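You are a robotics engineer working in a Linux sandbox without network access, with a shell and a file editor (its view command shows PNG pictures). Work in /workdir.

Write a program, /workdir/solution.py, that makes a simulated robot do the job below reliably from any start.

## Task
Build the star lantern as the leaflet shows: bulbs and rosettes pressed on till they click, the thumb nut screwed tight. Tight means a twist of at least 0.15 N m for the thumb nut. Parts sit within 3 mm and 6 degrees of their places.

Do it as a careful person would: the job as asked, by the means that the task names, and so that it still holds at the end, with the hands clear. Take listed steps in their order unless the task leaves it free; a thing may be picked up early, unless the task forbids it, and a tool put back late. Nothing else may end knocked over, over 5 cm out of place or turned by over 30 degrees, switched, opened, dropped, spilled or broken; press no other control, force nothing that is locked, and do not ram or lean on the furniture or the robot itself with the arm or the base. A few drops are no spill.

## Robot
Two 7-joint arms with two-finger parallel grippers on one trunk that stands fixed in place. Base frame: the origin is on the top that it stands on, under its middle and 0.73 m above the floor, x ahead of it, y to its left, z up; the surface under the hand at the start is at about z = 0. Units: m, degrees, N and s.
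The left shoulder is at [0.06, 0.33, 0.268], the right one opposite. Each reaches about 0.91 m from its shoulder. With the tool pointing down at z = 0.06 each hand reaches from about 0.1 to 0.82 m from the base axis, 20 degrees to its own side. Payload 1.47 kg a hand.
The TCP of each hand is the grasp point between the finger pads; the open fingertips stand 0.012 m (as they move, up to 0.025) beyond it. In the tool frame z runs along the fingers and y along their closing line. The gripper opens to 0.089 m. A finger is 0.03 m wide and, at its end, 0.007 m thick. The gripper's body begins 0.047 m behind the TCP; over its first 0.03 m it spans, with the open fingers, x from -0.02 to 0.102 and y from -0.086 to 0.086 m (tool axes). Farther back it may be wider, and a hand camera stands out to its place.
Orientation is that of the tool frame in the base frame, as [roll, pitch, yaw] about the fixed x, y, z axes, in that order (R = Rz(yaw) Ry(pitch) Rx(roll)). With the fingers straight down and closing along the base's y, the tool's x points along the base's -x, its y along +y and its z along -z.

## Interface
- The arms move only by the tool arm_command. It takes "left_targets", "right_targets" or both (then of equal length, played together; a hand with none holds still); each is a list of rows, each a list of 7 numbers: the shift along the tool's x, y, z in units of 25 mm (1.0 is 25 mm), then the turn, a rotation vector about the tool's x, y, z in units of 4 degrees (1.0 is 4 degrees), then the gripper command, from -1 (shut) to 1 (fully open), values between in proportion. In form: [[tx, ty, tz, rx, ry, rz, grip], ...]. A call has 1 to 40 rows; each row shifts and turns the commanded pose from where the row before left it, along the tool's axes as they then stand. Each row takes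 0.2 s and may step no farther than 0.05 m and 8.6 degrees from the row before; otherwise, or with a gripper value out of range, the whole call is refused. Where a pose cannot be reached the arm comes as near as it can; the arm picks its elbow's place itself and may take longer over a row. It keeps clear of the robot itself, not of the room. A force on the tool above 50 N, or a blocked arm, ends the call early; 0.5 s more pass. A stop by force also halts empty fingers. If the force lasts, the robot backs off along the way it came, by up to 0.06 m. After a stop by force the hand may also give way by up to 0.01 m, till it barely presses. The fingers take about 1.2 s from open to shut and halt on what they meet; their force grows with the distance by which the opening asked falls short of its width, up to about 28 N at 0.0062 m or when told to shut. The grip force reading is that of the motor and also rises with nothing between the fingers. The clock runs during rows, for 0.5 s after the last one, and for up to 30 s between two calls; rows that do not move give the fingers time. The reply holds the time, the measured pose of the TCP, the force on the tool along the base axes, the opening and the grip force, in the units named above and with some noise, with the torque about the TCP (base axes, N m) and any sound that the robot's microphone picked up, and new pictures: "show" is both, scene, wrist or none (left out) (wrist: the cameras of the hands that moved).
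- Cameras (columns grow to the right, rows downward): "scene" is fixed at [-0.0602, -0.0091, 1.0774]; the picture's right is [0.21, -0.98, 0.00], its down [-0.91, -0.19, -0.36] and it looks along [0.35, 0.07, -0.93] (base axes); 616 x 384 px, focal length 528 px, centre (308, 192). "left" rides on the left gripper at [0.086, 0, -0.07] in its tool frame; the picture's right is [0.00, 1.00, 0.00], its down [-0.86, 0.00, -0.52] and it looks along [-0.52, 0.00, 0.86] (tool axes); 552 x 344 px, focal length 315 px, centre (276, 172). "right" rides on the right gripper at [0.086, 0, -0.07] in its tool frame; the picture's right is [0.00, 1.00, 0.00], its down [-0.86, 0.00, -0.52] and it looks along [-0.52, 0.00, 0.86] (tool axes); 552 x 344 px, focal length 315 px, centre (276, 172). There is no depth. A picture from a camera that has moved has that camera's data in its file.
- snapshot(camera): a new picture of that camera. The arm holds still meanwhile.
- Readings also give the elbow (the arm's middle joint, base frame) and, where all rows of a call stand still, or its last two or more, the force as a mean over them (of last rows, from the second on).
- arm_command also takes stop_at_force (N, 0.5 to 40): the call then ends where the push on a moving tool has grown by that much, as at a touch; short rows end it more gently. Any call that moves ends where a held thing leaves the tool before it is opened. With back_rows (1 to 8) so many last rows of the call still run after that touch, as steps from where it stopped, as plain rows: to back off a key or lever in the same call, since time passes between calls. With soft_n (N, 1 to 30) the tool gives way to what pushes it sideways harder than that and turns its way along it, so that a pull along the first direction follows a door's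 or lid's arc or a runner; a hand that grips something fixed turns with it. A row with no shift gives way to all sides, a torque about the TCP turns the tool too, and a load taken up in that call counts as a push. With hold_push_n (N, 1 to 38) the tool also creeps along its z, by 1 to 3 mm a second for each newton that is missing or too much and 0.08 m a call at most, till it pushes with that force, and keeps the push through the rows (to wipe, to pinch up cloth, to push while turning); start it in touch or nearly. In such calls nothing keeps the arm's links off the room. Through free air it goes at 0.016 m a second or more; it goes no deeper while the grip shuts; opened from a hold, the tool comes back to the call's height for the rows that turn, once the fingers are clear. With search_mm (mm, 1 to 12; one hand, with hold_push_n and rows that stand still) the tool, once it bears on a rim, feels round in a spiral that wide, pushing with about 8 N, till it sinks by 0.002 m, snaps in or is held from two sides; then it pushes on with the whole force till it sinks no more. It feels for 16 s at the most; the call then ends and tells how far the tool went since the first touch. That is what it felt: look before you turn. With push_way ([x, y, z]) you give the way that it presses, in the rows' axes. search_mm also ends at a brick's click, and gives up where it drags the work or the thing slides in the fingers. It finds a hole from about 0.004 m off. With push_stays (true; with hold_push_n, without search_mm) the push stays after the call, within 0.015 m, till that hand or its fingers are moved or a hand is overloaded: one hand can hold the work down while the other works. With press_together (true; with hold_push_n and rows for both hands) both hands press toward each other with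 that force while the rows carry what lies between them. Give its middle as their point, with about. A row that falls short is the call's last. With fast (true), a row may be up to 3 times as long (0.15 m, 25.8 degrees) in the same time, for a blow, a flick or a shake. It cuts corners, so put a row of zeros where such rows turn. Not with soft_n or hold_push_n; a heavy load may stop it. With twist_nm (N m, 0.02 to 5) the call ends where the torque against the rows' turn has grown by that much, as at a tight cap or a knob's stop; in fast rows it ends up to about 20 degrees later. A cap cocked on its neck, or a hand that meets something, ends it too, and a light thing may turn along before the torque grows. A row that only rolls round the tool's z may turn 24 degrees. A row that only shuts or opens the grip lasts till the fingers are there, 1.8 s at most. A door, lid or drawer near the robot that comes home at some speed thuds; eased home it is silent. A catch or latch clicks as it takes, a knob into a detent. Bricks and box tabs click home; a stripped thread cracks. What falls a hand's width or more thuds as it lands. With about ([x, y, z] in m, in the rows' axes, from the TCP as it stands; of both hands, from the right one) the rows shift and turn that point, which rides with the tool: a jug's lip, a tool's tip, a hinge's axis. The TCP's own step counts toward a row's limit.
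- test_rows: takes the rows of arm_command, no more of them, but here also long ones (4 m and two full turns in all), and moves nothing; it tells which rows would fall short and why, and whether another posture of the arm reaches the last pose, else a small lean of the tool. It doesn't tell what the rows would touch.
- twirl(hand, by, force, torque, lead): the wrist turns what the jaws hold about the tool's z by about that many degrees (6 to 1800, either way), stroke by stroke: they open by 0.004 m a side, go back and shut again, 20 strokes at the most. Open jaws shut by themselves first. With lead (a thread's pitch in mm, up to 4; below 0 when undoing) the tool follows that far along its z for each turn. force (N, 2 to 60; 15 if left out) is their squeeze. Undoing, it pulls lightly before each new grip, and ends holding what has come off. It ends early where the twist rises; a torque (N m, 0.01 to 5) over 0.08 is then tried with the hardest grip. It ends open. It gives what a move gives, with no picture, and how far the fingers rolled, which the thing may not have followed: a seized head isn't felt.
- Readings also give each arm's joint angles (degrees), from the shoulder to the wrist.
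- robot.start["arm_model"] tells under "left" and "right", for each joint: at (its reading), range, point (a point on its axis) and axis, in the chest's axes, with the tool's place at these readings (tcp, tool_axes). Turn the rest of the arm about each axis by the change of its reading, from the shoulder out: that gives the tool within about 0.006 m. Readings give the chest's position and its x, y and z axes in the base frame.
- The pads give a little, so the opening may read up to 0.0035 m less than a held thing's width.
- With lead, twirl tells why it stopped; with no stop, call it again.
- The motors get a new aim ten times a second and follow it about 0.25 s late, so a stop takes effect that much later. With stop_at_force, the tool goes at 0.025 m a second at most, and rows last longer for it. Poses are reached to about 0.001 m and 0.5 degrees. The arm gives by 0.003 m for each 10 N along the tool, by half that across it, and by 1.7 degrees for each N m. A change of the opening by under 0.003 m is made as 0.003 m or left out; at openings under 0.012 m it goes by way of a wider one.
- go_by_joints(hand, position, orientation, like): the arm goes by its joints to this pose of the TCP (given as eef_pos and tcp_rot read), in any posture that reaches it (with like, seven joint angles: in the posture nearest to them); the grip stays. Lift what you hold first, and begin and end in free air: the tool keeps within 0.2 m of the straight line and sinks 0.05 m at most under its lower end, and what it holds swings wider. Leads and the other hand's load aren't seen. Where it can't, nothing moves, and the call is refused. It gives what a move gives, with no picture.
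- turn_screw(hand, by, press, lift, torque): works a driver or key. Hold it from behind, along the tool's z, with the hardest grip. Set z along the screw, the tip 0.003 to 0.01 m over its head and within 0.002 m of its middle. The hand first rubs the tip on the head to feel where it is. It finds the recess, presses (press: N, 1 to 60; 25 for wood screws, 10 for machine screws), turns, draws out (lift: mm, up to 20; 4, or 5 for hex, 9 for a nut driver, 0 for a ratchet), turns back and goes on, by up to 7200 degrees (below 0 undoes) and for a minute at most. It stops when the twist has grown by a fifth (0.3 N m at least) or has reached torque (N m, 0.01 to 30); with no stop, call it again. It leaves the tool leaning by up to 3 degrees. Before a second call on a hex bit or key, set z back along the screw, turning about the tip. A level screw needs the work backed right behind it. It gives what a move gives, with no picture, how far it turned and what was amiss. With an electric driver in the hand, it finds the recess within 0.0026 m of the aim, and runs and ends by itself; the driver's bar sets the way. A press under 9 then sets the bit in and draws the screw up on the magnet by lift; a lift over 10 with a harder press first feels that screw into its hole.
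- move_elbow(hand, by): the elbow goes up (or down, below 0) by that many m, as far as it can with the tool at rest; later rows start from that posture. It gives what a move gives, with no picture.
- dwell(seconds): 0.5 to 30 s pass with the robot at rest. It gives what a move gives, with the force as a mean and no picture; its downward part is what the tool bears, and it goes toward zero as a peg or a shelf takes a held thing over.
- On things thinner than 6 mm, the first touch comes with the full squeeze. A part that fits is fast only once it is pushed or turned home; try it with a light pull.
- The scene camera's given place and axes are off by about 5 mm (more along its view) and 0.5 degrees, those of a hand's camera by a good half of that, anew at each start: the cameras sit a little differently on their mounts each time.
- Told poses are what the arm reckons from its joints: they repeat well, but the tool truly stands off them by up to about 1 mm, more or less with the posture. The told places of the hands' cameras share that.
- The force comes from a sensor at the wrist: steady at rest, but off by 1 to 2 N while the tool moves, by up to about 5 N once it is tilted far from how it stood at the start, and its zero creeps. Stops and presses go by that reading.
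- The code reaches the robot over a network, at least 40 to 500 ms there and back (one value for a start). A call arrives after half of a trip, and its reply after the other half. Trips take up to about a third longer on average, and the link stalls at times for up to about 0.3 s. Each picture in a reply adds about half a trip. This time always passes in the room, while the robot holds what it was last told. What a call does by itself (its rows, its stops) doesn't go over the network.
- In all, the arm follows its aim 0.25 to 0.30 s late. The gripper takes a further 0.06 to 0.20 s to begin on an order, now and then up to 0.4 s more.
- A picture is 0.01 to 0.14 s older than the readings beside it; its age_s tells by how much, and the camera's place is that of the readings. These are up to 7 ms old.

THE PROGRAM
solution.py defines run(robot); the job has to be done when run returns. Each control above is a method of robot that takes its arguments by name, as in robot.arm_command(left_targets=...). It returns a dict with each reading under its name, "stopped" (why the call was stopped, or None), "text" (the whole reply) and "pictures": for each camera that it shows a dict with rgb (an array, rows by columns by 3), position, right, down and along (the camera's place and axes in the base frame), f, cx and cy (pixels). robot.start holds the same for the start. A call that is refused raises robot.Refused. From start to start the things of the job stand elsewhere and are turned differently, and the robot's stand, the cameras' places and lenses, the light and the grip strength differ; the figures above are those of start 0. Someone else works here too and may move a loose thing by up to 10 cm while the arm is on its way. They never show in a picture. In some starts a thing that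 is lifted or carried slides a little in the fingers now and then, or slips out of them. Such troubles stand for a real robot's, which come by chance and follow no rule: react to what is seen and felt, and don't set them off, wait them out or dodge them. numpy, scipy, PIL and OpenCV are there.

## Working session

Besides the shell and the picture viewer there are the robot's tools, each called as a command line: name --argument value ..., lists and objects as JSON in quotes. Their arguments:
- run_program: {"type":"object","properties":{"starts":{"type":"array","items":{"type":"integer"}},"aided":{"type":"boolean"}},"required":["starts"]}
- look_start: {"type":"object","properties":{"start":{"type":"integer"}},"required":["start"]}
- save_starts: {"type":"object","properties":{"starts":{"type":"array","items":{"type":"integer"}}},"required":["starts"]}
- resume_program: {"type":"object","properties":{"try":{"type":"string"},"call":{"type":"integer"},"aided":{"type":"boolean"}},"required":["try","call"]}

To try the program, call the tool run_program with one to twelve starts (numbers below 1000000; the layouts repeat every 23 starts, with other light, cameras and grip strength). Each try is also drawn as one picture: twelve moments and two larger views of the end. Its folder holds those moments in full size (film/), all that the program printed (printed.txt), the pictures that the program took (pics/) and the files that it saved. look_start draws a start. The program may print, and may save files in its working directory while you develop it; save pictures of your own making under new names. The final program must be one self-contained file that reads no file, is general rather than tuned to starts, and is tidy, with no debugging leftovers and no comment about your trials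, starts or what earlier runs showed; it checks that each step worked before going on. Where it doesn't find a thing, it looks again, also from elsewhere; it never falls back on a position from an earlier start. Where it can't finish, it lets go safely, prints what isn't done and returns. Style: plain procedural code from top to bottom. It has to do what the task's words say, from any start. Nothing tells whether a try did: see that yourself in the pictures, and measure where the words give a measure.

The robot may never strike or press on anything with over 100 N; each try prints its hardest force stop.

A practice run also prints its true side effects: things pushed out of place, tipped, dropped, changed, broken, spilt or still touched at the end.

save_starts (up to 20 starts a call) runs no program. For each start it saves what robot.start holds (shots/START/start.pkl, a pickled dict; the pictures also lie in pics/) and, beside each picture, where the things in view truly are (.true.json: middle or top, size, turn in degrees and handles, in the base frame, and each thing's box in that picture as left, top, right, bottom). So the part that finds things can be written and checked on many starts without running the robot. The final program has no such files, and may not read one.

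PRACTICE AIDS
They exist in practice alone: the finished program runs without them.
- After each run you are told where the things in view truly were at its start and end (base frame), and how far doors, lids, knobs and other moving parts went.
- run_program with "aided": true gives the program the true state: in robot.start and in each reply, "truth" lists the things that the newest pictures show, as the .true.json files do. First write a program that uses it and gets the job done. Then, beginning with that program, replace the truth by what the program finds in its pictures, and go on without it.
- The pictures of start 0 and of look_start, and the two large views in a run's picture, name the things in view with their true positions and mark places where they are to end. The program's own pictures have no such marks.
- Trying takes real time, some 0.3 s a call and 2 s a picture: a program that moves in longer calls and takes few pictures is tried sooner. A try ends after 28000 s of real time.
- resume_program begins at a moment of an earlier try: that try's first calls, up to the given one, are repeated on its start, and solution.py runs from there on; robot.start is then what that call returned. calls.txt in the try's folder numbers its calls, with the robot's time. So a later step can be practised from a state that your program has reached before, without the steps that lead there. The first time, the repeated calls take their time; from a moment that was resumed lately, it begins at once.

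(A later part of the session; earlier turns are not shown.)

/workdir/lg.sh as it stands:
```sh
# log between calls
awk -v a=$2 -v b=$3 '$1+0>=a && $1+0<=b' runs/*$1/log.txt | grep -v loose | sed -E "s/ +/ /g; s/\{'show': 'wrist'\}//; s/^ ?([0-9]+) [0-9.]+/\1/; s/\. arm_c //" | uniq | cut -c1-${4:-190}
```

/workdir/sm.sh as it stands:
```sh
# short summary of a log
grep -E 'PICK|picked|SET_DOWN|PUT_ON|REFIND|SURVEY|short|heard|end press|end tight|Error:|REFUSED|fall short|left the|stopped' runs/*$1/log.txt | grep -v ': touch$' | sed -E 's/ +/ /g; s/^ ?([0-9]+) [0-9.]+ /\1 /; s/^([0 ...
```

```bash
cd /workdir; for s in 0 10 2; do bash sm.sh 012_start$s; echo; done
```

```text
SURVEY 0 | 61 bul(419,350) l down | 79 bul(255,-205) l on s1.0 snap True | 107 bul(383,322) FAIL | 111 bul(214,217) r down | 128 bul(315,275) r down | 146 bul(330,-145) r on s1.1 snap True | 177 bul(123,189) r down | 193 bul(150,80) r down | 211 bul(150,80) r on s1.4 239 stopped in row 1 (right hand): the force on the tool passed its limit at 70 N (the readings are from after the stop); the commanded pose False | 249 bul(216,447) l down | 267 bul(345,395) l down | 284 bul(450,-160) l on REFIND down | 313 bul(225,-25) l on down | 334 bul(225,-25) l on down | 355 bul(225,-25) l on down | 376 bul(225,-25) l on down | 397 bul(240,-25) l on down | 418 bul(225,-25) l on down | 439 bul(225,-25) l on down | 460 bul(225,-25) l on down | 481 bul(240,-25) l on down | 502 bul(240,-25) l on down | 523 bul(225,-25) l on down | 544 bul(225,-25) l on down | 565 bul(225,-25) l on down | 586 bul(225,-25) l on down | 607 bul(225,-25) l on down | 628 bul(240,-25) l on down | 649 bul(240,-25) l on down | 670 bul(225,-25) l on down | 691 bul(225,-25) l on down | 712 bul(225,-25) l on down | 733 bul(240,-25) l on down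 | 754 bul(240,-25) l on down | 775 bul(240,-25) l on down | 796 bul(240,-25) l on down | 817 bul(240,-25) l on down | 838 bul(240,-25) l on down | 859 bul(225,-25) l on down | 880 bul(240,-25) l on down RuntimeError: a bulb will not go on 


SURVEY 0 | 61 bul(486,168) r down | 79 bul(375,290) r on s1.1 snap True | 107 bul(437,174) l down | 124 bul(435,-175) l on s4.5 s2.5 snap True | 155 bul(220,47) l down | 171 bul(435,-235) l on s0.8 False | 208 bul(118,46) l down | 225 bul(435,-235) l on down | 247 bul(435,215) l on down | 268 bul(435,215) l on down | 289 bul(435,215) l on down | 310 bul(435,215) l on down | 331 bul(435,215) l on down | 352 bul(435,215) l on down | 373 bul(435,215) l on down | 391 bul(435,215) l on down | 412 bul(435,215) l on down | 433 bul(435,215) l on down | 454 bul(435,215) l on down | 475 bul(435,215) l on down | 496 bul(435,215) l on down | 517 bul(435,215) l on down | 538 bul(435,215) l on down | 559 bul(435,215) l on s1.0 snap True | 587 bul(230,414) l down | 603 bul(375,290) l down | 619 bul(435,-235) l on s4.9 s1.1 snap True | 647 sta(323,-185) l on s-0.3 | 667 sta(364,-410) r on s2.4 s1.3 | 692 sta(479,-395) r on s-0.1 | 715 sta(266,-333) l down | 732 sta(345,-295) l on s-0.4 | 755 sta(131,-75) l on s3.0 s-0.8 | 779 ros(180,169) r on s6.2 801 stopped in row 10 (right hand): it sank and bears again, or is held from two sides; the commanded pose is now the measured one s-0.4 True | 804 ros(338,404) l on s6.6 823 stopped in row 7 (left hand): it sank and bears again, or is held from two sides; the commanded pose is now the measured one s-0.2 True | 826 ros(495,319) l on s1.1 snap True | 852 ros(168,367) 856 test_rows right hand would fall short: row 2, 3 (row 2: the arm would meet the robot's body; short by 0.019 m and 0.0 degrees; no clear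  860 test_rows left hand would fall short: row 2, 3 (row 2: the arm would meet the robot's body; short by 0.019 m and 0.0 degrees; no clear p 863 test_rows right hand would fall short: row 2, 3 (row 2: the arm would meet the robot's body; short by 0.008 m and 0.0 degrees; another p l down | 879 ros(390,290) 889 stopped in row 4 (left hand): the held thing left the tool; the commanded pose is now the measured one FAIL | 889 ros(86,170) r down | 906 ros(390,-220) r on down | 928 ros(390,-220) r on down | 949 ros(390,-220) r on s1.2 snap True SURVEY 0 SURVEY 1 | 1027 ros(421,213) FAIL SURVEY 0 SURVEY 1 | 1087 ros(420,214) FAIL SURVEY 0 S


SURVEY 0 | 62 bul(331,346) l down | 78 bul(255,-175) l on s1.4 snap True | 124 bul(282,270) r down | 142 bul(240,125) FAIL | 151 bul(222,210) r down | 167 bul(255,215) r on down | 190 bul(315,155) r on down | 211 bul(315,155) r on down | 232 bul(315,155) r on down | 253 bul(315,155) r on down | 274 bul(315,155) r on down | 295 bul(315,155) r on down | 316 bul(270,140) r on down | 337 bul(270,140) r on down | 358 bul(270,140) r on s1.1 snap True | 385 bul(190,97) r on down | 407 bul(255,140) r on down | 428 bul(255,140) r on down | 449 bul(255,140) r on s4.7 469 stopped in row 10 (right hand): it sank and bears again, or is held from two sides; the commanded pose is now the measured one s2.0 snap True | 487 bul(156,-26) r down | 505 bul(255,140) r on s0.8 snap True | 536 bul(133,260) 540 test_rows left hand would fall short: row 2, 3 (row 2: the arm would meet the robot's body; short by 0.029 m and 0.0 degrees; no clear p 544 test_rows right hand would fall short: row 2, 3 (row 2: the arm would meet the robot's body; short by 0.029 m and 0.0 degrees; no clear  FAIL | 544 bul(133,260) 547 test_rows left hand would fall short: row 2, 3 (row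 2: the arm would meet the robot's body; short by 0.029 m and 0.0 degrees; no clear p 550 test_rows right hand would fall short: row 2, 3 (row 2: the arm would meet the robot's body; short by 0.029 m and 0.0 degrees; no clear  FAIL | 550 bul(133,260) 553 test_rows left hand would fall short: row 2, 3 (row 2: the arm would meet the robot's body; short by 0.029 m and 0.0 degrees; no clear p 556 test_rows right hand would fall short: row 2, 3 (row 2: the arm would meet the robot's body; short by 0.029 m and 0.0 degrees; no clear  FAIL | 556 bul(133,260) 559 test_rows left hand would fall short: row 2, 3 (row 2: the arm would meet the robot's body; short by 0.029 m and 0.0 degrees; no clear p 562 test_rows right hand would fall short: row 2, 3 (row 2: the arm would meet the robot's body; short by 0.029 m and 0.0 degrees; no clear  FAIL | 562 bul(133,260) 565 test_rows left hand would fall short: row 2, 3 (row 2: the arm would meet the robot's body; short by 0.029 m and 0.0 degrees; no clear p 568 test_rows right hand would fall short
```

```bash
cd /workdir && bash lg.sh 012_start0 228 246 120 | cut -c1-100; bash lg.sh 012_start10 189 206 | cut -c1-80; for s in 0 10 2; do grep -B1 -E 'SET_DOWN' runs/012_start$s/log.txt | grep fit | cut -c13- | sed -E 's/ +/ /g; s/\] \[.*moved//' | head -4; done
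```

```text
228 r [297.2 121.3 45.9] F [0.0, -0.6, -0.1] w 13.6 
229 r [297.4 121.2 40.1] F [-0.1, -0.7, 0.1] w 13.6 {'stop_at_force': 3} stopped in row 9 (right han
229 short 1.4
229 PRESS_HOME right 2 2
229 short 1.4
230 r [297.2 121. 40. ] F [0.8, -1.0, 6.1] w 13.6 
231 r [297.3 121. 40. ] F [-0.5, -0.5, 10.8] w 13.6 
232 r [297.2 120.9 39.9] F [0.4, -1.1, 16.7] w 13.6 
233 r [297.2 121. 39.8] F [-0.3, -0.8, 22.5] w 13.6 
234 r [297.2 120.7 37.8] F [0.4, 1.0, 23.7] w 13.6 
235 r [297.2 120.8 36.9] F [0.5, 1.0, 29.3] w 13.6 
236 r [297.3 121. 37. ] F [1.3, 2.5, 9.0] w 13.6 
237 r [297.3 121. 37. ] F [1.7, 1.9, 3.3] w 13.6 
238 r [297.2 120.8 37.1] F [1.3, 1.4, 1.3] w 13.6 
239 r [296.1 119.3 36.7] F [-0.8, -1.5, 2.1] w 13.6 stops so far: 1, the hardest at 70 N | stopped i
240 r [296.2 119.4 37.7] F [-0.2, -0.5, -0.2] w 13.6 stops so far: 1, the hardest at 70 N
241 r [296.4 119.7 37.9] F [-0.1, -0.7, -0.3] w 20.4 stops so far: 1, the hardest at 70 N
242 r [296. 119.5 85.2] F [0.2, -0.7, -0.2] w 20.4 stops so far: 1, the hardest at 70 N
243 r [296.1 119.7 85.2] F [0.1, -0.7, -0.1] w 0.0 stops so far: 1, the hardest at 70 N
244 r [296.1 119.7 85.2] F [0.2, -0.7, 0.0] w 0.0  stops so far: 1, the hardest at 70 N
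244 view 44 right
244 fit frame [44] [341.3 97.2 0.1 2.7 0. 0. ] moved [ 2.1 -0. 0. -3.4 0. 0. ] share 0.09
245 r [298.4 121.6 61.7] F [0.0, -0.3, 0.2] w 0.0 stops so far: 1, the hardest at 70 N
246 r [298.2 121.6 51.3] F [0.2, -0.3, -0.3] w 0.0 {'stop_at_force': 3} stops so far: 1, the hardest
189 l [322.4 -8.7 47.3] F [-0.1, -0.7, -0.2] w 13.7 
190 l [322.2 -7.4 47. ] F [-0.3, -0.6, -0.4] w 13.7 
191 l [322.6 -8.1 40.2] F [0.1, -0.5, 0.2] w 13.7 {'stop_at_force': 3} stopped i
191 short 0.8
191 PRESS_HOME left 3 2
191 short 0.8
192 l [322.8 -8. 40.1] F [-0.3, 0.2, 7.9] w 13.7 
193 l [322.8 -8. 40. ] F [-0.1, -0.8, 12.5] w 13.7 
194 l [322.9 -8.1 40. ] F [-1.0, 0.8, 20.2] w 13.7 
195 l [322.8 -8.1 38.4] F [-0.8, -0.3, 23.6] w 13.7 
196 l [322.5 -7.8 36.8] F [-0.1, -0.4, 26.6] w 14.1 
197 l [322.3 -7.6 36.9] F [1.7, -3.6, 5.6] w 14.1 
198 l [322.1 -7.5 37. ] F [0.5, -1.5, 3.7] w 14.1 
199 l [321.9 -7.9 36.9] F [0.6, 0.1, 0.9] w 14.1 
200 l [324. -6.9 37.9] F [0.0, -0.3, -0.2] w 20.7 
201 l [323.6 -6.7 86. ] F [0.0, -0.6, -0.3] w 20.7 
202 l [323.7 -6.8 85.8] F [-0.1, -0.6, -0.3] w 0.0 
203 l [323.7 -6.8 85.8] F [0.0, -0.6, -0.3] w 0.0  
203 view 39 left
203 fit frame [39] [364.1 20.9 0.3 358.4 0. 0. ] moved [ 3.2 1. -0.1 -1.5 0. 0. 
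204 l [326.8 -6. 62.8] F [-0.1, -0.6, 0.1] w 0.0 
205 l [326.7 -5.7 51.7] F [-0.1, -0.7, -0.3] w 0.0 {'stop_at_force': 3} 
206 l [325.5 -4.7 49.5] F [0.2, -0.7, 1.7] w 0.0 
206 end press_home False
 fit bulb [73 [-1.3 -0.2 0. -0. 0. 0. ] share 0.45
```

```bash
cd /workdir && ls && wc -l src/*.py && cat src/1_head.py src/2_arm.py
```

```text
arm0.pkl
arm1.pkl
build.sh
cal.pkl
dev.py
ed.py
ex1.py
ex2.py
ex3.py
ex4.py
ex5.py
exlib.py
kin.py
lg.sh
mont.py
pics
resume.py
runs
shots
sm.sh
solution.py
src
start0
stats.py
t1.py
t10.py
t11.py
t12.py
t13.py
t14.py
t15.py
t2.py
t3.py
t4.py
t5.py
t6.py
t7.py
t8.py
t9.py
v
viz.py
  116 src/1_head.py
  301 src/2_arm.py
  333 src/3_vision.py
  430 src/4_job.py
   72 src/9_debug.py
 1252 total
"""Builds the star lantern: bulbs, star points, rosettes, centre disc and thumb nut, in that order.

Everything is found with the hand cameras, which are first calibrated on the lantern frame.
Lengths are in metres and angles in degrees. A thing's pose is (x, y, z, yaw, pitch, roll) of its foot.
"""
import cv2
import numpy as np
from scipy.optimize import least_squares
from scipy.spatial.transform import Rotation as Rot

# ---------------------------------------------------------------- what is known beforehand

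SIDE = {'left': 1, 'right': -1}
OTHER = {'left': 'right', 'right': 'left'}
UP = np.array([0., 0, 1])
FULL_OPENING = 0.0888
CAMERA_AT = np.array([0.086, 0, -0.07])
FINGER_WIDTH = 0.03
TRAVEL_HEIGHT = 0.14
TAKING_PLAY, LEAVING_PLAY = 0.011, 0.007  # how much wider than a part the jaws open

FRAME_RADIUS, PLATE_TOP, STUD_TOP = 0.115, 0.006, 0.058
LEAFLET_WIDTH, LEAFLET_DEPTH, LEAFLET_HEIGHT, LEAFLET_LEAN = 0.42, 0.193, 0.265, 0.153
SOCKET_LENGTH, BULB_LENGTH, FIN_LENGTH = 0.009, 0.018, 0.024

# For each kind of part, in the leaflet's order:
#   profile  (radius, height) pairs of a round part       width   what the jaws close on
#   hold     the fingertips' height over its foot         seat    (radius, bearing, height) on the frame
#   entry    how far over its seat it may first touch     engaged how near its seat it comes once it has found it
KINDS = {
    'bulb': dict(count=5, colour='green', width=0.014, hold=0.003, seat=(0.048, 0, 0.011), entry=0.006, engaged=0.0035,
                 profile=[(0.007, 0), (0.007, SOCKET_LENGTH), (0.0066, 0.0132), (0.0051, 0.0157), (0.0025, 0.0178)]),
    'star point': dict(count=5, colour='red', width=0.010, hold=0.028, seat=(0.053, 0, 0.006), entry=0.027, engaged=0.002,
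                       corners=[(-0.038, 0.0095), (-0.0146, 0.0263), (0.0542, 0.0001)], body=0.0266, top=0.039),
    'rosette': dict(count=5, colour='green', width=0.036, hold=0.003, seat=(0.088, 36, 0.006), entry=0.008, engaged=0.005,
                    profile=[(0.0182, 0), (0.019, 0.0111), (0.004, 0.017)]),
    'centre disc': dict(count=1, colour='gold', width=0.054, hold=0.003, seat=(0, 0, 0.032), entry=0.026, engaged=0.002,
                        profile=[(0.027, 0), (0.027, 0.0107), (0.025, 0.012)]),
    'thumb nut': dict(count=1, colour='gold', width=0.026, hold=0.006, seat=(0, 0, 0.044), entry=0.014, engaged=0.013,
                      profile=[(0.0136, 0), (0.0134, 0.018), (0.004, 0.023)]),
}

# ---------------------------------------------------------------- what is learnt while working

LINK = {}    # the robot, its newest readings and the sounds heard
ARM = {}     # for each hand: its kinematics, commanded pose, opening and camera correction
SCENE = {}   # the frame, the leaflet, the loose parts, other things, and the seats that are filled


# ---------------------------------------------------------------- geometry

def wrap(angle):
    return (np.asarray(angle) + 180) % 360 - 180


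def bearing(vector):
    return np.degrees(np.arctan2(vector[..., 1], vector[..., 0]))


def toward(angle):
    """Level unit vectors with these bearings."""
    angle = np.radians(angle)
    return np.stack([np.cos(angle), np.sin(angle), 0 * angle], -1)


def apart(a, b):
    return np.linalg.norm(np.subtract(a[:2], b[:2]))


def turned(yaw, pitch=0, roll=0):
    return Rot.from_euler('ZYX', [yaw, pitch, roll], degrees=True).as_matrix()


def pointing(heading, tilt=0):
    """Tool axes with the camera on the side of `heading` and the fingers swung that way by `tilt` from straight down."""
    return turned(heading, -tilt, 180)


def placed(pose, points):
    return np.asarray(points) @ turned(*pose[3:]).T + pose[:3]


def shape(kind):
    """Points whose convex hull is the part's body."""
    spec = KINDS[kind]
    if 'corners' in spec:
        return np.array([(x, s * y, z) for x, y in spec['corners'] for s in (1, -1) for z in (0, spec['body'])])
    return np.vstack([r * toward(np.arange(0, 360, 10)) + z * UP for r, z in spec['profile']])


def lying(pose):
    return abs(pose[4]) > 45


def seat_pose(kind, number, frame=None):
    radius, angle, height = KINDS[kind]['seat']
    angle += 72 * number
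    frame = SCENE['frame'] if frame is None else frame
    return np.array([*placed(frame, radius * toward(angle) + height * UP), frame[3] + angle, 0, 0])


def frame_outline():
    """Points along the edges of the frame's top face, with their outward normals."""
    rim, inner, pad = toward(np.arange(8, 65, 2)), toward(np.r_[7:28:2, 45:66:2]), toward(np.r_[91:182:10, -109:-18:10])
    points = [FRAME_RADIUS * rim, 0.104 * inner, 0.088 * toward(36) + 0.016 * pad]
    normals = [rim, -inner, pad]
    for side in (1, -1):
        corner = 0.0483 * toward(36 * side)
        flank = np.array([0.114, 0, 0]) - corner
        points += [np.linspace(0.058, 0.070, 5)[:, None] * toward(36) + side * 0.006 * toward(126),
                   corner + np.linspace(0.2, 0.75, 14)[:, None] * flank]
        normals += [[side * toward(126)] * 5, [toward(bearing(flank) + 90 * side)] * 14]
    fifths = [turned(72 * k).T for k in range(5)]
    return (np.vstack([np.vstack(points) @ f for f in fifths]) + PLATE_TOP * UP,
            np.vstack([np.vstack(normals) @ f for f in fifths]))


# ---------------------------------------------------------------- the arms' kinematics

def tool_pose(hand):
    reply = LINK['reply']
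    return np.array(reply[hand + '_eef_pos']), Rot.from_euler('xyz', reply[hand + '_tcp_rot'], degrees=True).as_matrix()


def load_pose(hand):
    """Where the held part is now, going by where it sat in the fingers when they took it."""
    (p, R), load = tool_pose(hand), ARM[hand]['load']
    axes = R @ load['axes']
    if axes[2, 2] > 0.99:
        return np.r_[p + R @ load['at'], Rot.from_matrix(axes).as_euler('ZYX', degrees=True)]
    return np.r_[p + R @ load['at'], bearing(axes[:, 1]) - 90, np.degrees(np.arctan2(-axes[2, 0], axes[2, 2])), 0]


def joints(hand):
    return np.array(LINK['reply'][hand + '_joint angles'])


def tip_length(opening):
    """How far the fingertips stand beyond the TCP; they swing on links as the jaws move."""
    return np.sqrt(0.0547 ** 2 - (opening / 2 - 0.0094) ** 2) - 0.0297


def forward(hand, q):
    """For each row of joint angles: the TCP, the tool's axes, and each joint's point and axis."""
    arm, q = ARM[hand], np.atleast_2d(q)
    R, shift = np.tile(np.eye(3), (len(q), 1, 1)), np.zeros((len(q), 3))
    points, axes = [], []
    for j in range(7):
        points.append(R @ arm['points'][j] + shift)
        axes.append(R @ arm['axes'][j])
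        R = R @ Rot.from_rotvec(np.outer(q[:, j] - arm['at'][j], arm['axes'][j]), degrees=True).as_matrix()
        shift = points[-1] - R @ arm['points'][j]
    return R @ arm['tcp'] + shift, R @ arm['tool axes'], np.stack(points, 1), np.stack(axes, 1)


def postures(hand, p, R, seed=None):
    """Elbow-up joint angles for many tool poses at once, and which of the poses they reach."""
    arm = ARM[hand]
    low, high = arm['range'][:, 0] + 5, arm['range'][:, 1] - 5
    if seed is None:
        seed = np.tile([0., 10, 0, 115, 0, 55, 0], (len(p), 1))
        seed[:, 0] = arm['axes'][0, 2] * bearing(p - 0.2 * R[:, :, 2] - arm['points'][0])
        _, start, _, axes = forward(hand, seed)
        seed[:, 6] = axes[:, 6, 2] * wrap(bearing(R[:, :, 1]) - bearing(start[:, :, 1]))
    q = seed
    for i in range(50):
        q = np.clip(q, low, high)
        tcp, tool, points, axes = forward(hand, q)
        miss = np.hstack([p - tcp, 0.25 * Rot.from_matrix(R @ tool.transpose(0, 2, 1)).as_rotvec()])
        J = np.concatenate([np.cross(axes, tcp[:, None] - points), 0.25 * axes], 2)
        pull = np.radians(np.clip(q, low + 10, high - 10) - q * [1, 1, 1.3, 1, 1, 1, 1]) * (0.3 if i < 35 else 0)
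        rest = miss - np.einsum('nji,nj->ni', J, pull)
        step = pull + (J @ np.linalg.solve(J.transpose(0, 2, 1) @ J + 2e-4 * np.eye(6), rest[..., None]))[..., 0]
        q = q + np.degrees(step / np.maximum(1, np.abs(step).max(1, keepdims=True) / 0.3))
    return np.clip(q, low, high), np.linalg.norm(miss, axis=1) < 5e-4


def body_balls(hand, q, opening, laden=False):
    """Balls that fill the arm from the shoulder to the fingertips: their centres for each posture, and their radii."""
    tcp, tool, points, axes = forward(hand, q)
    shoulder, elbow, wrist = points[:, 1], points[:, 3], points[:, 5]
    _, out2, upper, out4, fore, out6, _ = -SIDE[hand] * axes.transpose(1, 0, 2)
    balls = [(shoulder, 0.06), (shoulder - 0.07 * UP, 0.055), (shoulder + 0.075 * out2, 0.06),
             (shoulder + 0.075 * out2 + 0.07 * upper, 0.05), (shoulder + 0.03 * out2 + 0.13 * upper, 0.06),
             (shoulder + 0.2 * upper, 0.05), (elbow, 0.058), (elbow - 0.065 * out4, 0.055),
             (wrist - 0.27 * fore - 0.06 * out4, 0.05), (wrist - 0.22 * fore - 0.02 * out4, 0.052),
             (wrist - 0.16 * fore, 0.046), (wrist - 0.1 * fore + 0.015 * out6, 0.046),
             (wrist - 0.05 * fore + 0.055 * out6, 0.035), (wrist + 0.055 * out6, 0.045), (wrist, 0.048)]
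    half, tip = opening / 2, tip_length(opening)
    finger = [(0, 0.02, -0.1, 0.038), (0, 0.03, -0.068, 0.027), (0, half + 0.025, -0.06, 0.022),
              (0, half + 0.02, tip - 0.064, 0.02)]
    finger += [(x, half + 0.0065, tip - z, 0.009) for x in (-0.009, 0.009) for z in (0.04, 0.025)]
    finger += [(x, half + 0.0035, tip - z, 0.0045) for x in (-0.0115, 0, 0.0115) for z in (0.013, 0.005)]
    hand_balls = [(0, 0, -0.25, 0.048), (0, 0, -0.19, 0.045), (0, 0, -0.135, 0.042), (0.06, 0, -0.1, 0.018), (*CAMERA_AT, 0.026)]
    hand_balls += [(x, side * y, z, r) for x, y, z, r in finger for side in (1, -1)]
    hand_balls += [(x, 0, 0.035, 0.02) for x in (-0.04, 0, 0.04) if laden]
    balls += [(tcp + tool @ ball[:3], ball[3]) for ball in hand_balls]
    return np.stack([centre for centre, _ in balls], 1), np.array([radius for _, radius in balls])


def posts_of(kind, pose):
    """Upright cylinders (x, y, radius, top) that cover a part."""
    if kind == 'star point':
        body = [(x, 0.0205 - 0.36 * x, KINDS[kind]['body']) for x in (-0.014, 0.002, 0.016, 0.028, 0.038, 0.046, 0.052)]
        fin = [(x, 0.006, KINDS[kind]['top']) for x in (-0.007, 0, 0.007)]
        return [(*placed(pose, [x, 0, 0])[:2], radius, pose[2] + top) for x, radius, top in body + fin]
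    body = placed(pose, shape(kind))
    centre = (body.max(0) + body.min(0))[:2] / 2
    return [(*centre, np.linalg.norm(body[:, :2] - centre, axis=1).max(), body[:, 2].max())]


def posts(ignore=None):
    """Upright cylinders for everything known to stand on the table."""
    found = [(0, 0, 0.05, 0.11), (-0.07, 0, 0.045, 0.11)]
    for arm in ARM.values():
        found += [(*arm['points'][0, :2], 0.064, 0.012), (*arm['points'][0, :2], 0.055, 0.22)]
    if SCENE['frame'] is not None:
        found.append((*SCENE['frame'][:2], 0.005, STUD_TOP))
    for part in SCENE['loose']:
        found += posts_of(part['kind'], part['pose']) if part is not ignore else []
    for kind, number in SCENE['filled']:
        found += posts_of(kind, seat_pose(kind, number)) if (kind, number) != ignore else []
    return np.array(found + [(*thing, 0.035) for thing in SCENE['others']])


def room_to_robot(hand, balls, other_posture):
    """For each posture, the room between the arm and its own shoulder, the other arm and the camera mast."""
    centres, radii = balls
    own = np.linalg.norm(centres[:, 12:, None] - centres[:, None, :6], axis=3) - radii[:6] - radii[12:, None] - 0.005
    fixed, sizes = body_balls(OTHER[hand], other_posture, ARM[OTHER[hand]]['opening'])
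    mast = np.linspace([0, 0, 0.1], [-0.17, 0, 0.8], 15)
    fixed, sizes = np.vstack([fixed[0], mast]), np.r_[sizes + 0.01, [0.035] * 14, 0.15]
    rest = np.linalg.norm(centres[:, :, None] - fixed, axis=3) - sizes - radii[:, None]
    return np.minimum(own.min((1, 2)), rest.min((1, 2)))


def room_to_things(balls, ignore=None):
    """For each posture, the room between the arm and the table, the things on it and the wall."""
    centres, radii = balls[0][:, 6:], balls[1][6:]
    gaps = [centres[..., 2] + np.where(radii > 0.01, -0.008, 1)]
    standing = posts(ignore)
    aside = np.linalg.norm(centres[:, :, None, :2] - standing[:, :2], axis=3) - standing[:, 2]
    gaps.append(np.hypot(np.maximum(aside, 0), np.maximum(centres[..., 2:] - standing[:, 3], 0)).min(2))
    if SCENE['leaflet'] is not None:
        axes = turned(SCENE['leaflet'][3])
        behind, across, height = np.moveaxis((centres - SCENE['leaflet'][:3]) @ axes, 2, 0)
        slope = np.arctan2(LEAFLET_HEIGHT, LEAFLET_LEAN)
        before = np.maximum(height * np.cos(slope) - behind * np.sin(slope), height - LEAFLET_HEIGHT)
        gaps.append(np.hypot(np.maximum(before, 0), np.maximum(np.abs(across) - LEAFLET_WIDTH / 2, 0)) - 0.012)
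        gaps.append(LEAFLET_DEPTH + 0.03 - behind)
        # Beyond the outermost parts the table belongs to other work, which may stand tall.
        spread = ([part['pose'][:2] for part in SCENE['loose']] + SCENE['table'] - SCENE['leaflet'][:2]) @ axes[:2, 1]
        gaps.append(np.maximum(np.minimum(across - min(spread), max(spread) - across) + 0.11, height - 0.29))
        ring = np.linalg.norm(centres[..., :2] - SCENE['frame'][:2], axis=2) - FRAME_RADIUS
        gaps.append(np.hypot(np.maximum(ring, 0), np.maximum(height - 0.02, 0)) + (radii < 0.01))
    return (np.min(gaps, 0) - radii).min(1)


# ---------------------------------------------------------------- moving

def send(hand, rows, **options):
    """Plays rows of (shift, turn) in the tool's axes, with the hand's present opening."""
    grip = float(np.clip(2 * ARM[hand]['opening'] / FULL_OPENING - 1, -1, 1))
    rows = [(np.asarray(row) / [0.025, 0.025, 0.025, 4, 4, 4]).tolist() + [grip] for row in rows]
    return received(hand, LINK['robot'].arm_command(**{hand + '_targets': rows}, **options))


def received(hand, reply):
    LINK['reply'] = reply
    LINK['clicks'] += any(line.startswith('heard') and ('snap' in line or 'click' in line) for line in reply['text'].split('\n'))
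    if reply['stopped'] or np.linalg.norm(tool_pose(hand)[0] - ARM[hand]['aim'][0]) > 0.004 + 0.001 * np.linalg.norm(felt(hand)):
        ARM[hand]['aim'] = tool_pose(hand)
    return reply


def glide(hand, p, R=None, step=0.03, **options):
    """Moves the tool along a straight line. True if it arrives."""
    start, axes = ARM[hand]['aim']
    R = axes if R is None else R
    turn = Rot.from_matrix(axes.T @ R).as_rotvec(degrees=True)
    count = min(int(max(np.linalg.norm(p - start) / step, np.linalg.norm(turn) / 5)) + 1, 40)
    rows = [np.r_[(p - start) @ axes @ Rot.from_rotvec(turn * i / count, degrees=True).as_matrix(), turn] / count
            for i in range(count)]
    ARM[hand]['aim'] = p, R
    reply = send(hand, rows, **options)
    return not reply['stopped'] and np.linalg.norm(tool_pose(hand)[0] - p) < 0.004


def settle(hand, p):
    """Works off the last fractions of a millimetre between the tool and `p`, sideways."""
    for _ in range(3):
        miss = (p - tool_pose(hand)[0]) * [1, 1, 0]
        if np.linalg.norm(miss) < 0.0004:
            break
        glide(hand, ARM[hand]['aim'][0] + 0.6 * miss)


def rise(hand, height=TRAVEL_HEIGHT):
    p = ARM[hand]['aim'][0]
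    return p[2] > height - 0.002 or glide(hand, np.r_[p[:2], height], step=0.015)


def felt(hand):
    return np.array(LINK['reply'][hand + '_contact_force'])


def push(hand, force):
    """One step towards bearing down with this force and with none sideways. A loaded arm gives outward as well as upward."""
    p, now = ARM[hand]['aim'][0], felt(hand)
    give = 0.00042 * (UP + 0.45 * toward(bearing(p - ARM[hand]['points'][0])))
    glide(hand, p + (now[2] - force) * give + 0.00022 * now * [1, 1, 0], step=0.003)


def ease_off(hand):
    """Takes all load off the tool."""
    for _ in range(8):
        if np.linalg.norm(felt(hand)) > 2:
            push(hand, -np.sign(felt(hand)[2]))
    ARM[hand]['aim'] = tool_pose(hand)


def set_opening(hand, opening):
    """Moves the jaws and returns the width at which they end."""
    if opening != ARM[hand]['opening']:
        ARM[hand]['opening'] = opening
        send(hand, np.zeros((1, 6)))
    return LINK['reply'][hand + '_width']


def swing(hand, q):
    """Goes to a posture by the joints, in free air. True if it arrives."""
    (p,), (R,), _, _ = forward(hand, q)
    orientation = Rot.from_matrix(R).as_euler('xyz', degrees=True)
    try:
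        reply = LINK['robot'].go_by_joints(hand=hand, position=p.tolist(), orientation=orientation.tolist(), like=q.tolist())
    except LINK['robot'].Refused:
        return False
    ARM[hand]['aim'] = p, R
    received(hand, reply)
    return np.linalg.norm(tool_pose(hand)[0] - p) < 0.01


def travel(hand, q):
    """Goes to a posture on a clear way, over raised postures if need be. True if it arrives."""
    now = joints(hand)
    if np.abs(q - now).max() < 10 and np.ptp(forward(hand, [now, q])[0], axis=0).max() < 0.003:
        return True
    first, last = (np.array([end[0], -20, 0, 112, 0, 88, end[6]]) for end in (now, q))
    arches = [[(now + q) / 2 * (1 - lift) + (first + last) / 2 * lift, q] for lift in (0.25, 0.5, 1)]
    for route in ([q], *arches, [last, q], [first, q], [first, last, q]):
        way = np.vstack([np.linspace(a, b, 20) for a, b in zip([now] + route, route)])
        balls = body_balls(hand, way, LINK['reply'][hand + '_width'], ARM[hand]['load'] is not None)
        room = np.minimum(room_to_things(balls), room_to_robot(hand, balls, joints(OTHER[hand])))
        height = forward(hand, way)[0][:, 2]
        if height.min() > min(TRAVEL_HEIGHT - 0.01, *height[[0, -1]]) - 0.005 and room.min() > min(0.012, *room[[0, -1]]) - 0.002:
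            return all(swing(hand, posture) for posture in route)
    return False


def parking_posture(hand, outward):
    """The arm folded high over its base and turned `outward` from straight ahead."""
    return np.array([ARM[hand]['axes'][0, 2] * SIDE[hand] * outward, -38, 0, 120, 0, 98, 0])


def ranked(plans, ignore=None):
    """The plans that the arms can follow with room to spare, best first.

    A plan has a hand, an opening, a cost, and tool poses that are joined by straight lines.
    """
    usable = []
    for hand, opening in sorted({(plan['hand'], plan['opening']) for plan in plans}):
        mine = [plan for plan in plans if (plan['hand'], plan['opening']) == (hand, opening)]
        path, reached = [], True
        for stage in zip(*[plan['poses'] for plan in mine]):
            q, ok = postures(hand, np.array([p for p, _ in stage]), np.array([R for _, R in stage]), path[-1] if path else None)
            path.append(q)
            reached &= ok & (np.abs(q - path[0]).max(1) < 60)
        path = np.array(path)
        to_limit = np.minimum(path - ARM[hand]['range'][:, 0], ARM[hand]['range'][:, 1] - path).min((0, 2))
        strain = np.maximum(0, 1 - to_limit / 25) + np.maximum(0, 1 - path[..., 5].min(0) / 20)
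        strain += np.abs(path[..., 2]).max(0) / 40 + np.abs(path[0] - joints(hand)).max(1) / 600
        balls = body_balls(hand, path.reshape(-1, 7), opening)
        parkings = [parking_posture(OTHER[hand], outward) for outward in (55, 20, 130)]
        rooms = [room_to_things(balls, ignore)] + [room_to_robot(hand, balls, parked) for parked in parkings]
        rooms = np.reshape(rooms, (len(rooms), len(path), -1)).min(1)
        crowding = np.where(rooms > 0, 1.5 * np.maximum(0, 1 - rooms / 0.02) + np.maximum(0, 1 - rooms / 0.004), np.inf)
        bother = crowding[1:] + [[0.1 * i + 0.2 * (np.abs(parked - joints(OTHER[hand])).max() > 5)] for i, parked in enumerate(parkings)]
        cost = strain + crowding[0] + bother.min(0)
        usable += [dict(mine[i], q=path[0, i], parked=parkings[bother[:, i].argmin()], cost=mine[i]['cost'] + cost[i])
                   for i in np.flatnonzero(reached & np.isfinite(cost))]
    return sorted(usable, key=lambda plan: plan['cost'])


def in_reach(hand, poses):
    """Asks the robot whether straight lines through these poses can be followed."""
    rows, grip = [], 2 * ARM[hand]['opening'] / FULL_OPENING - 1
    for (start, axes), (p, R) in zip([ARM[hand]['aim']] + poses, poses):
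        turn = Rot.from_matrix(axes.T @ R).as_rotvec(degrees=True)
        rows.append(np.r_[(p - start) @ axes / 0.025, turn / 4, grip].tolist())
    return 'fall short' not in LINK['robot'].test_rows(**{hand + '_targets': rows})['text']


def begin(plans, ignore=None):
    """Parks the idle arm and takes the other to the first pose of the best plan that works. Returns that plan or None."""
    tried = []
    for plan in ranked(plans, ignore):
        hand = plan['hand']
        if len(tried) > 15 or any(hand == old['hand'] and np.abs(plan['q'] - old['q']).max() < 20 for old in tried):
            continue
        tried.append(plan)
        if ARM[hand]['load'] is None:
            set_opening(hand, plan['opening'])
        parked = travel(OTHER[hand], plan['parked']) or (travel(hand, parking_posture(hand, 0)) and travel(OTHER[hand], plan['parked']))
        if parked and travel(hand, plan['q']) and in_reach(hand, plan['poses']):
            return plan
    return None
```

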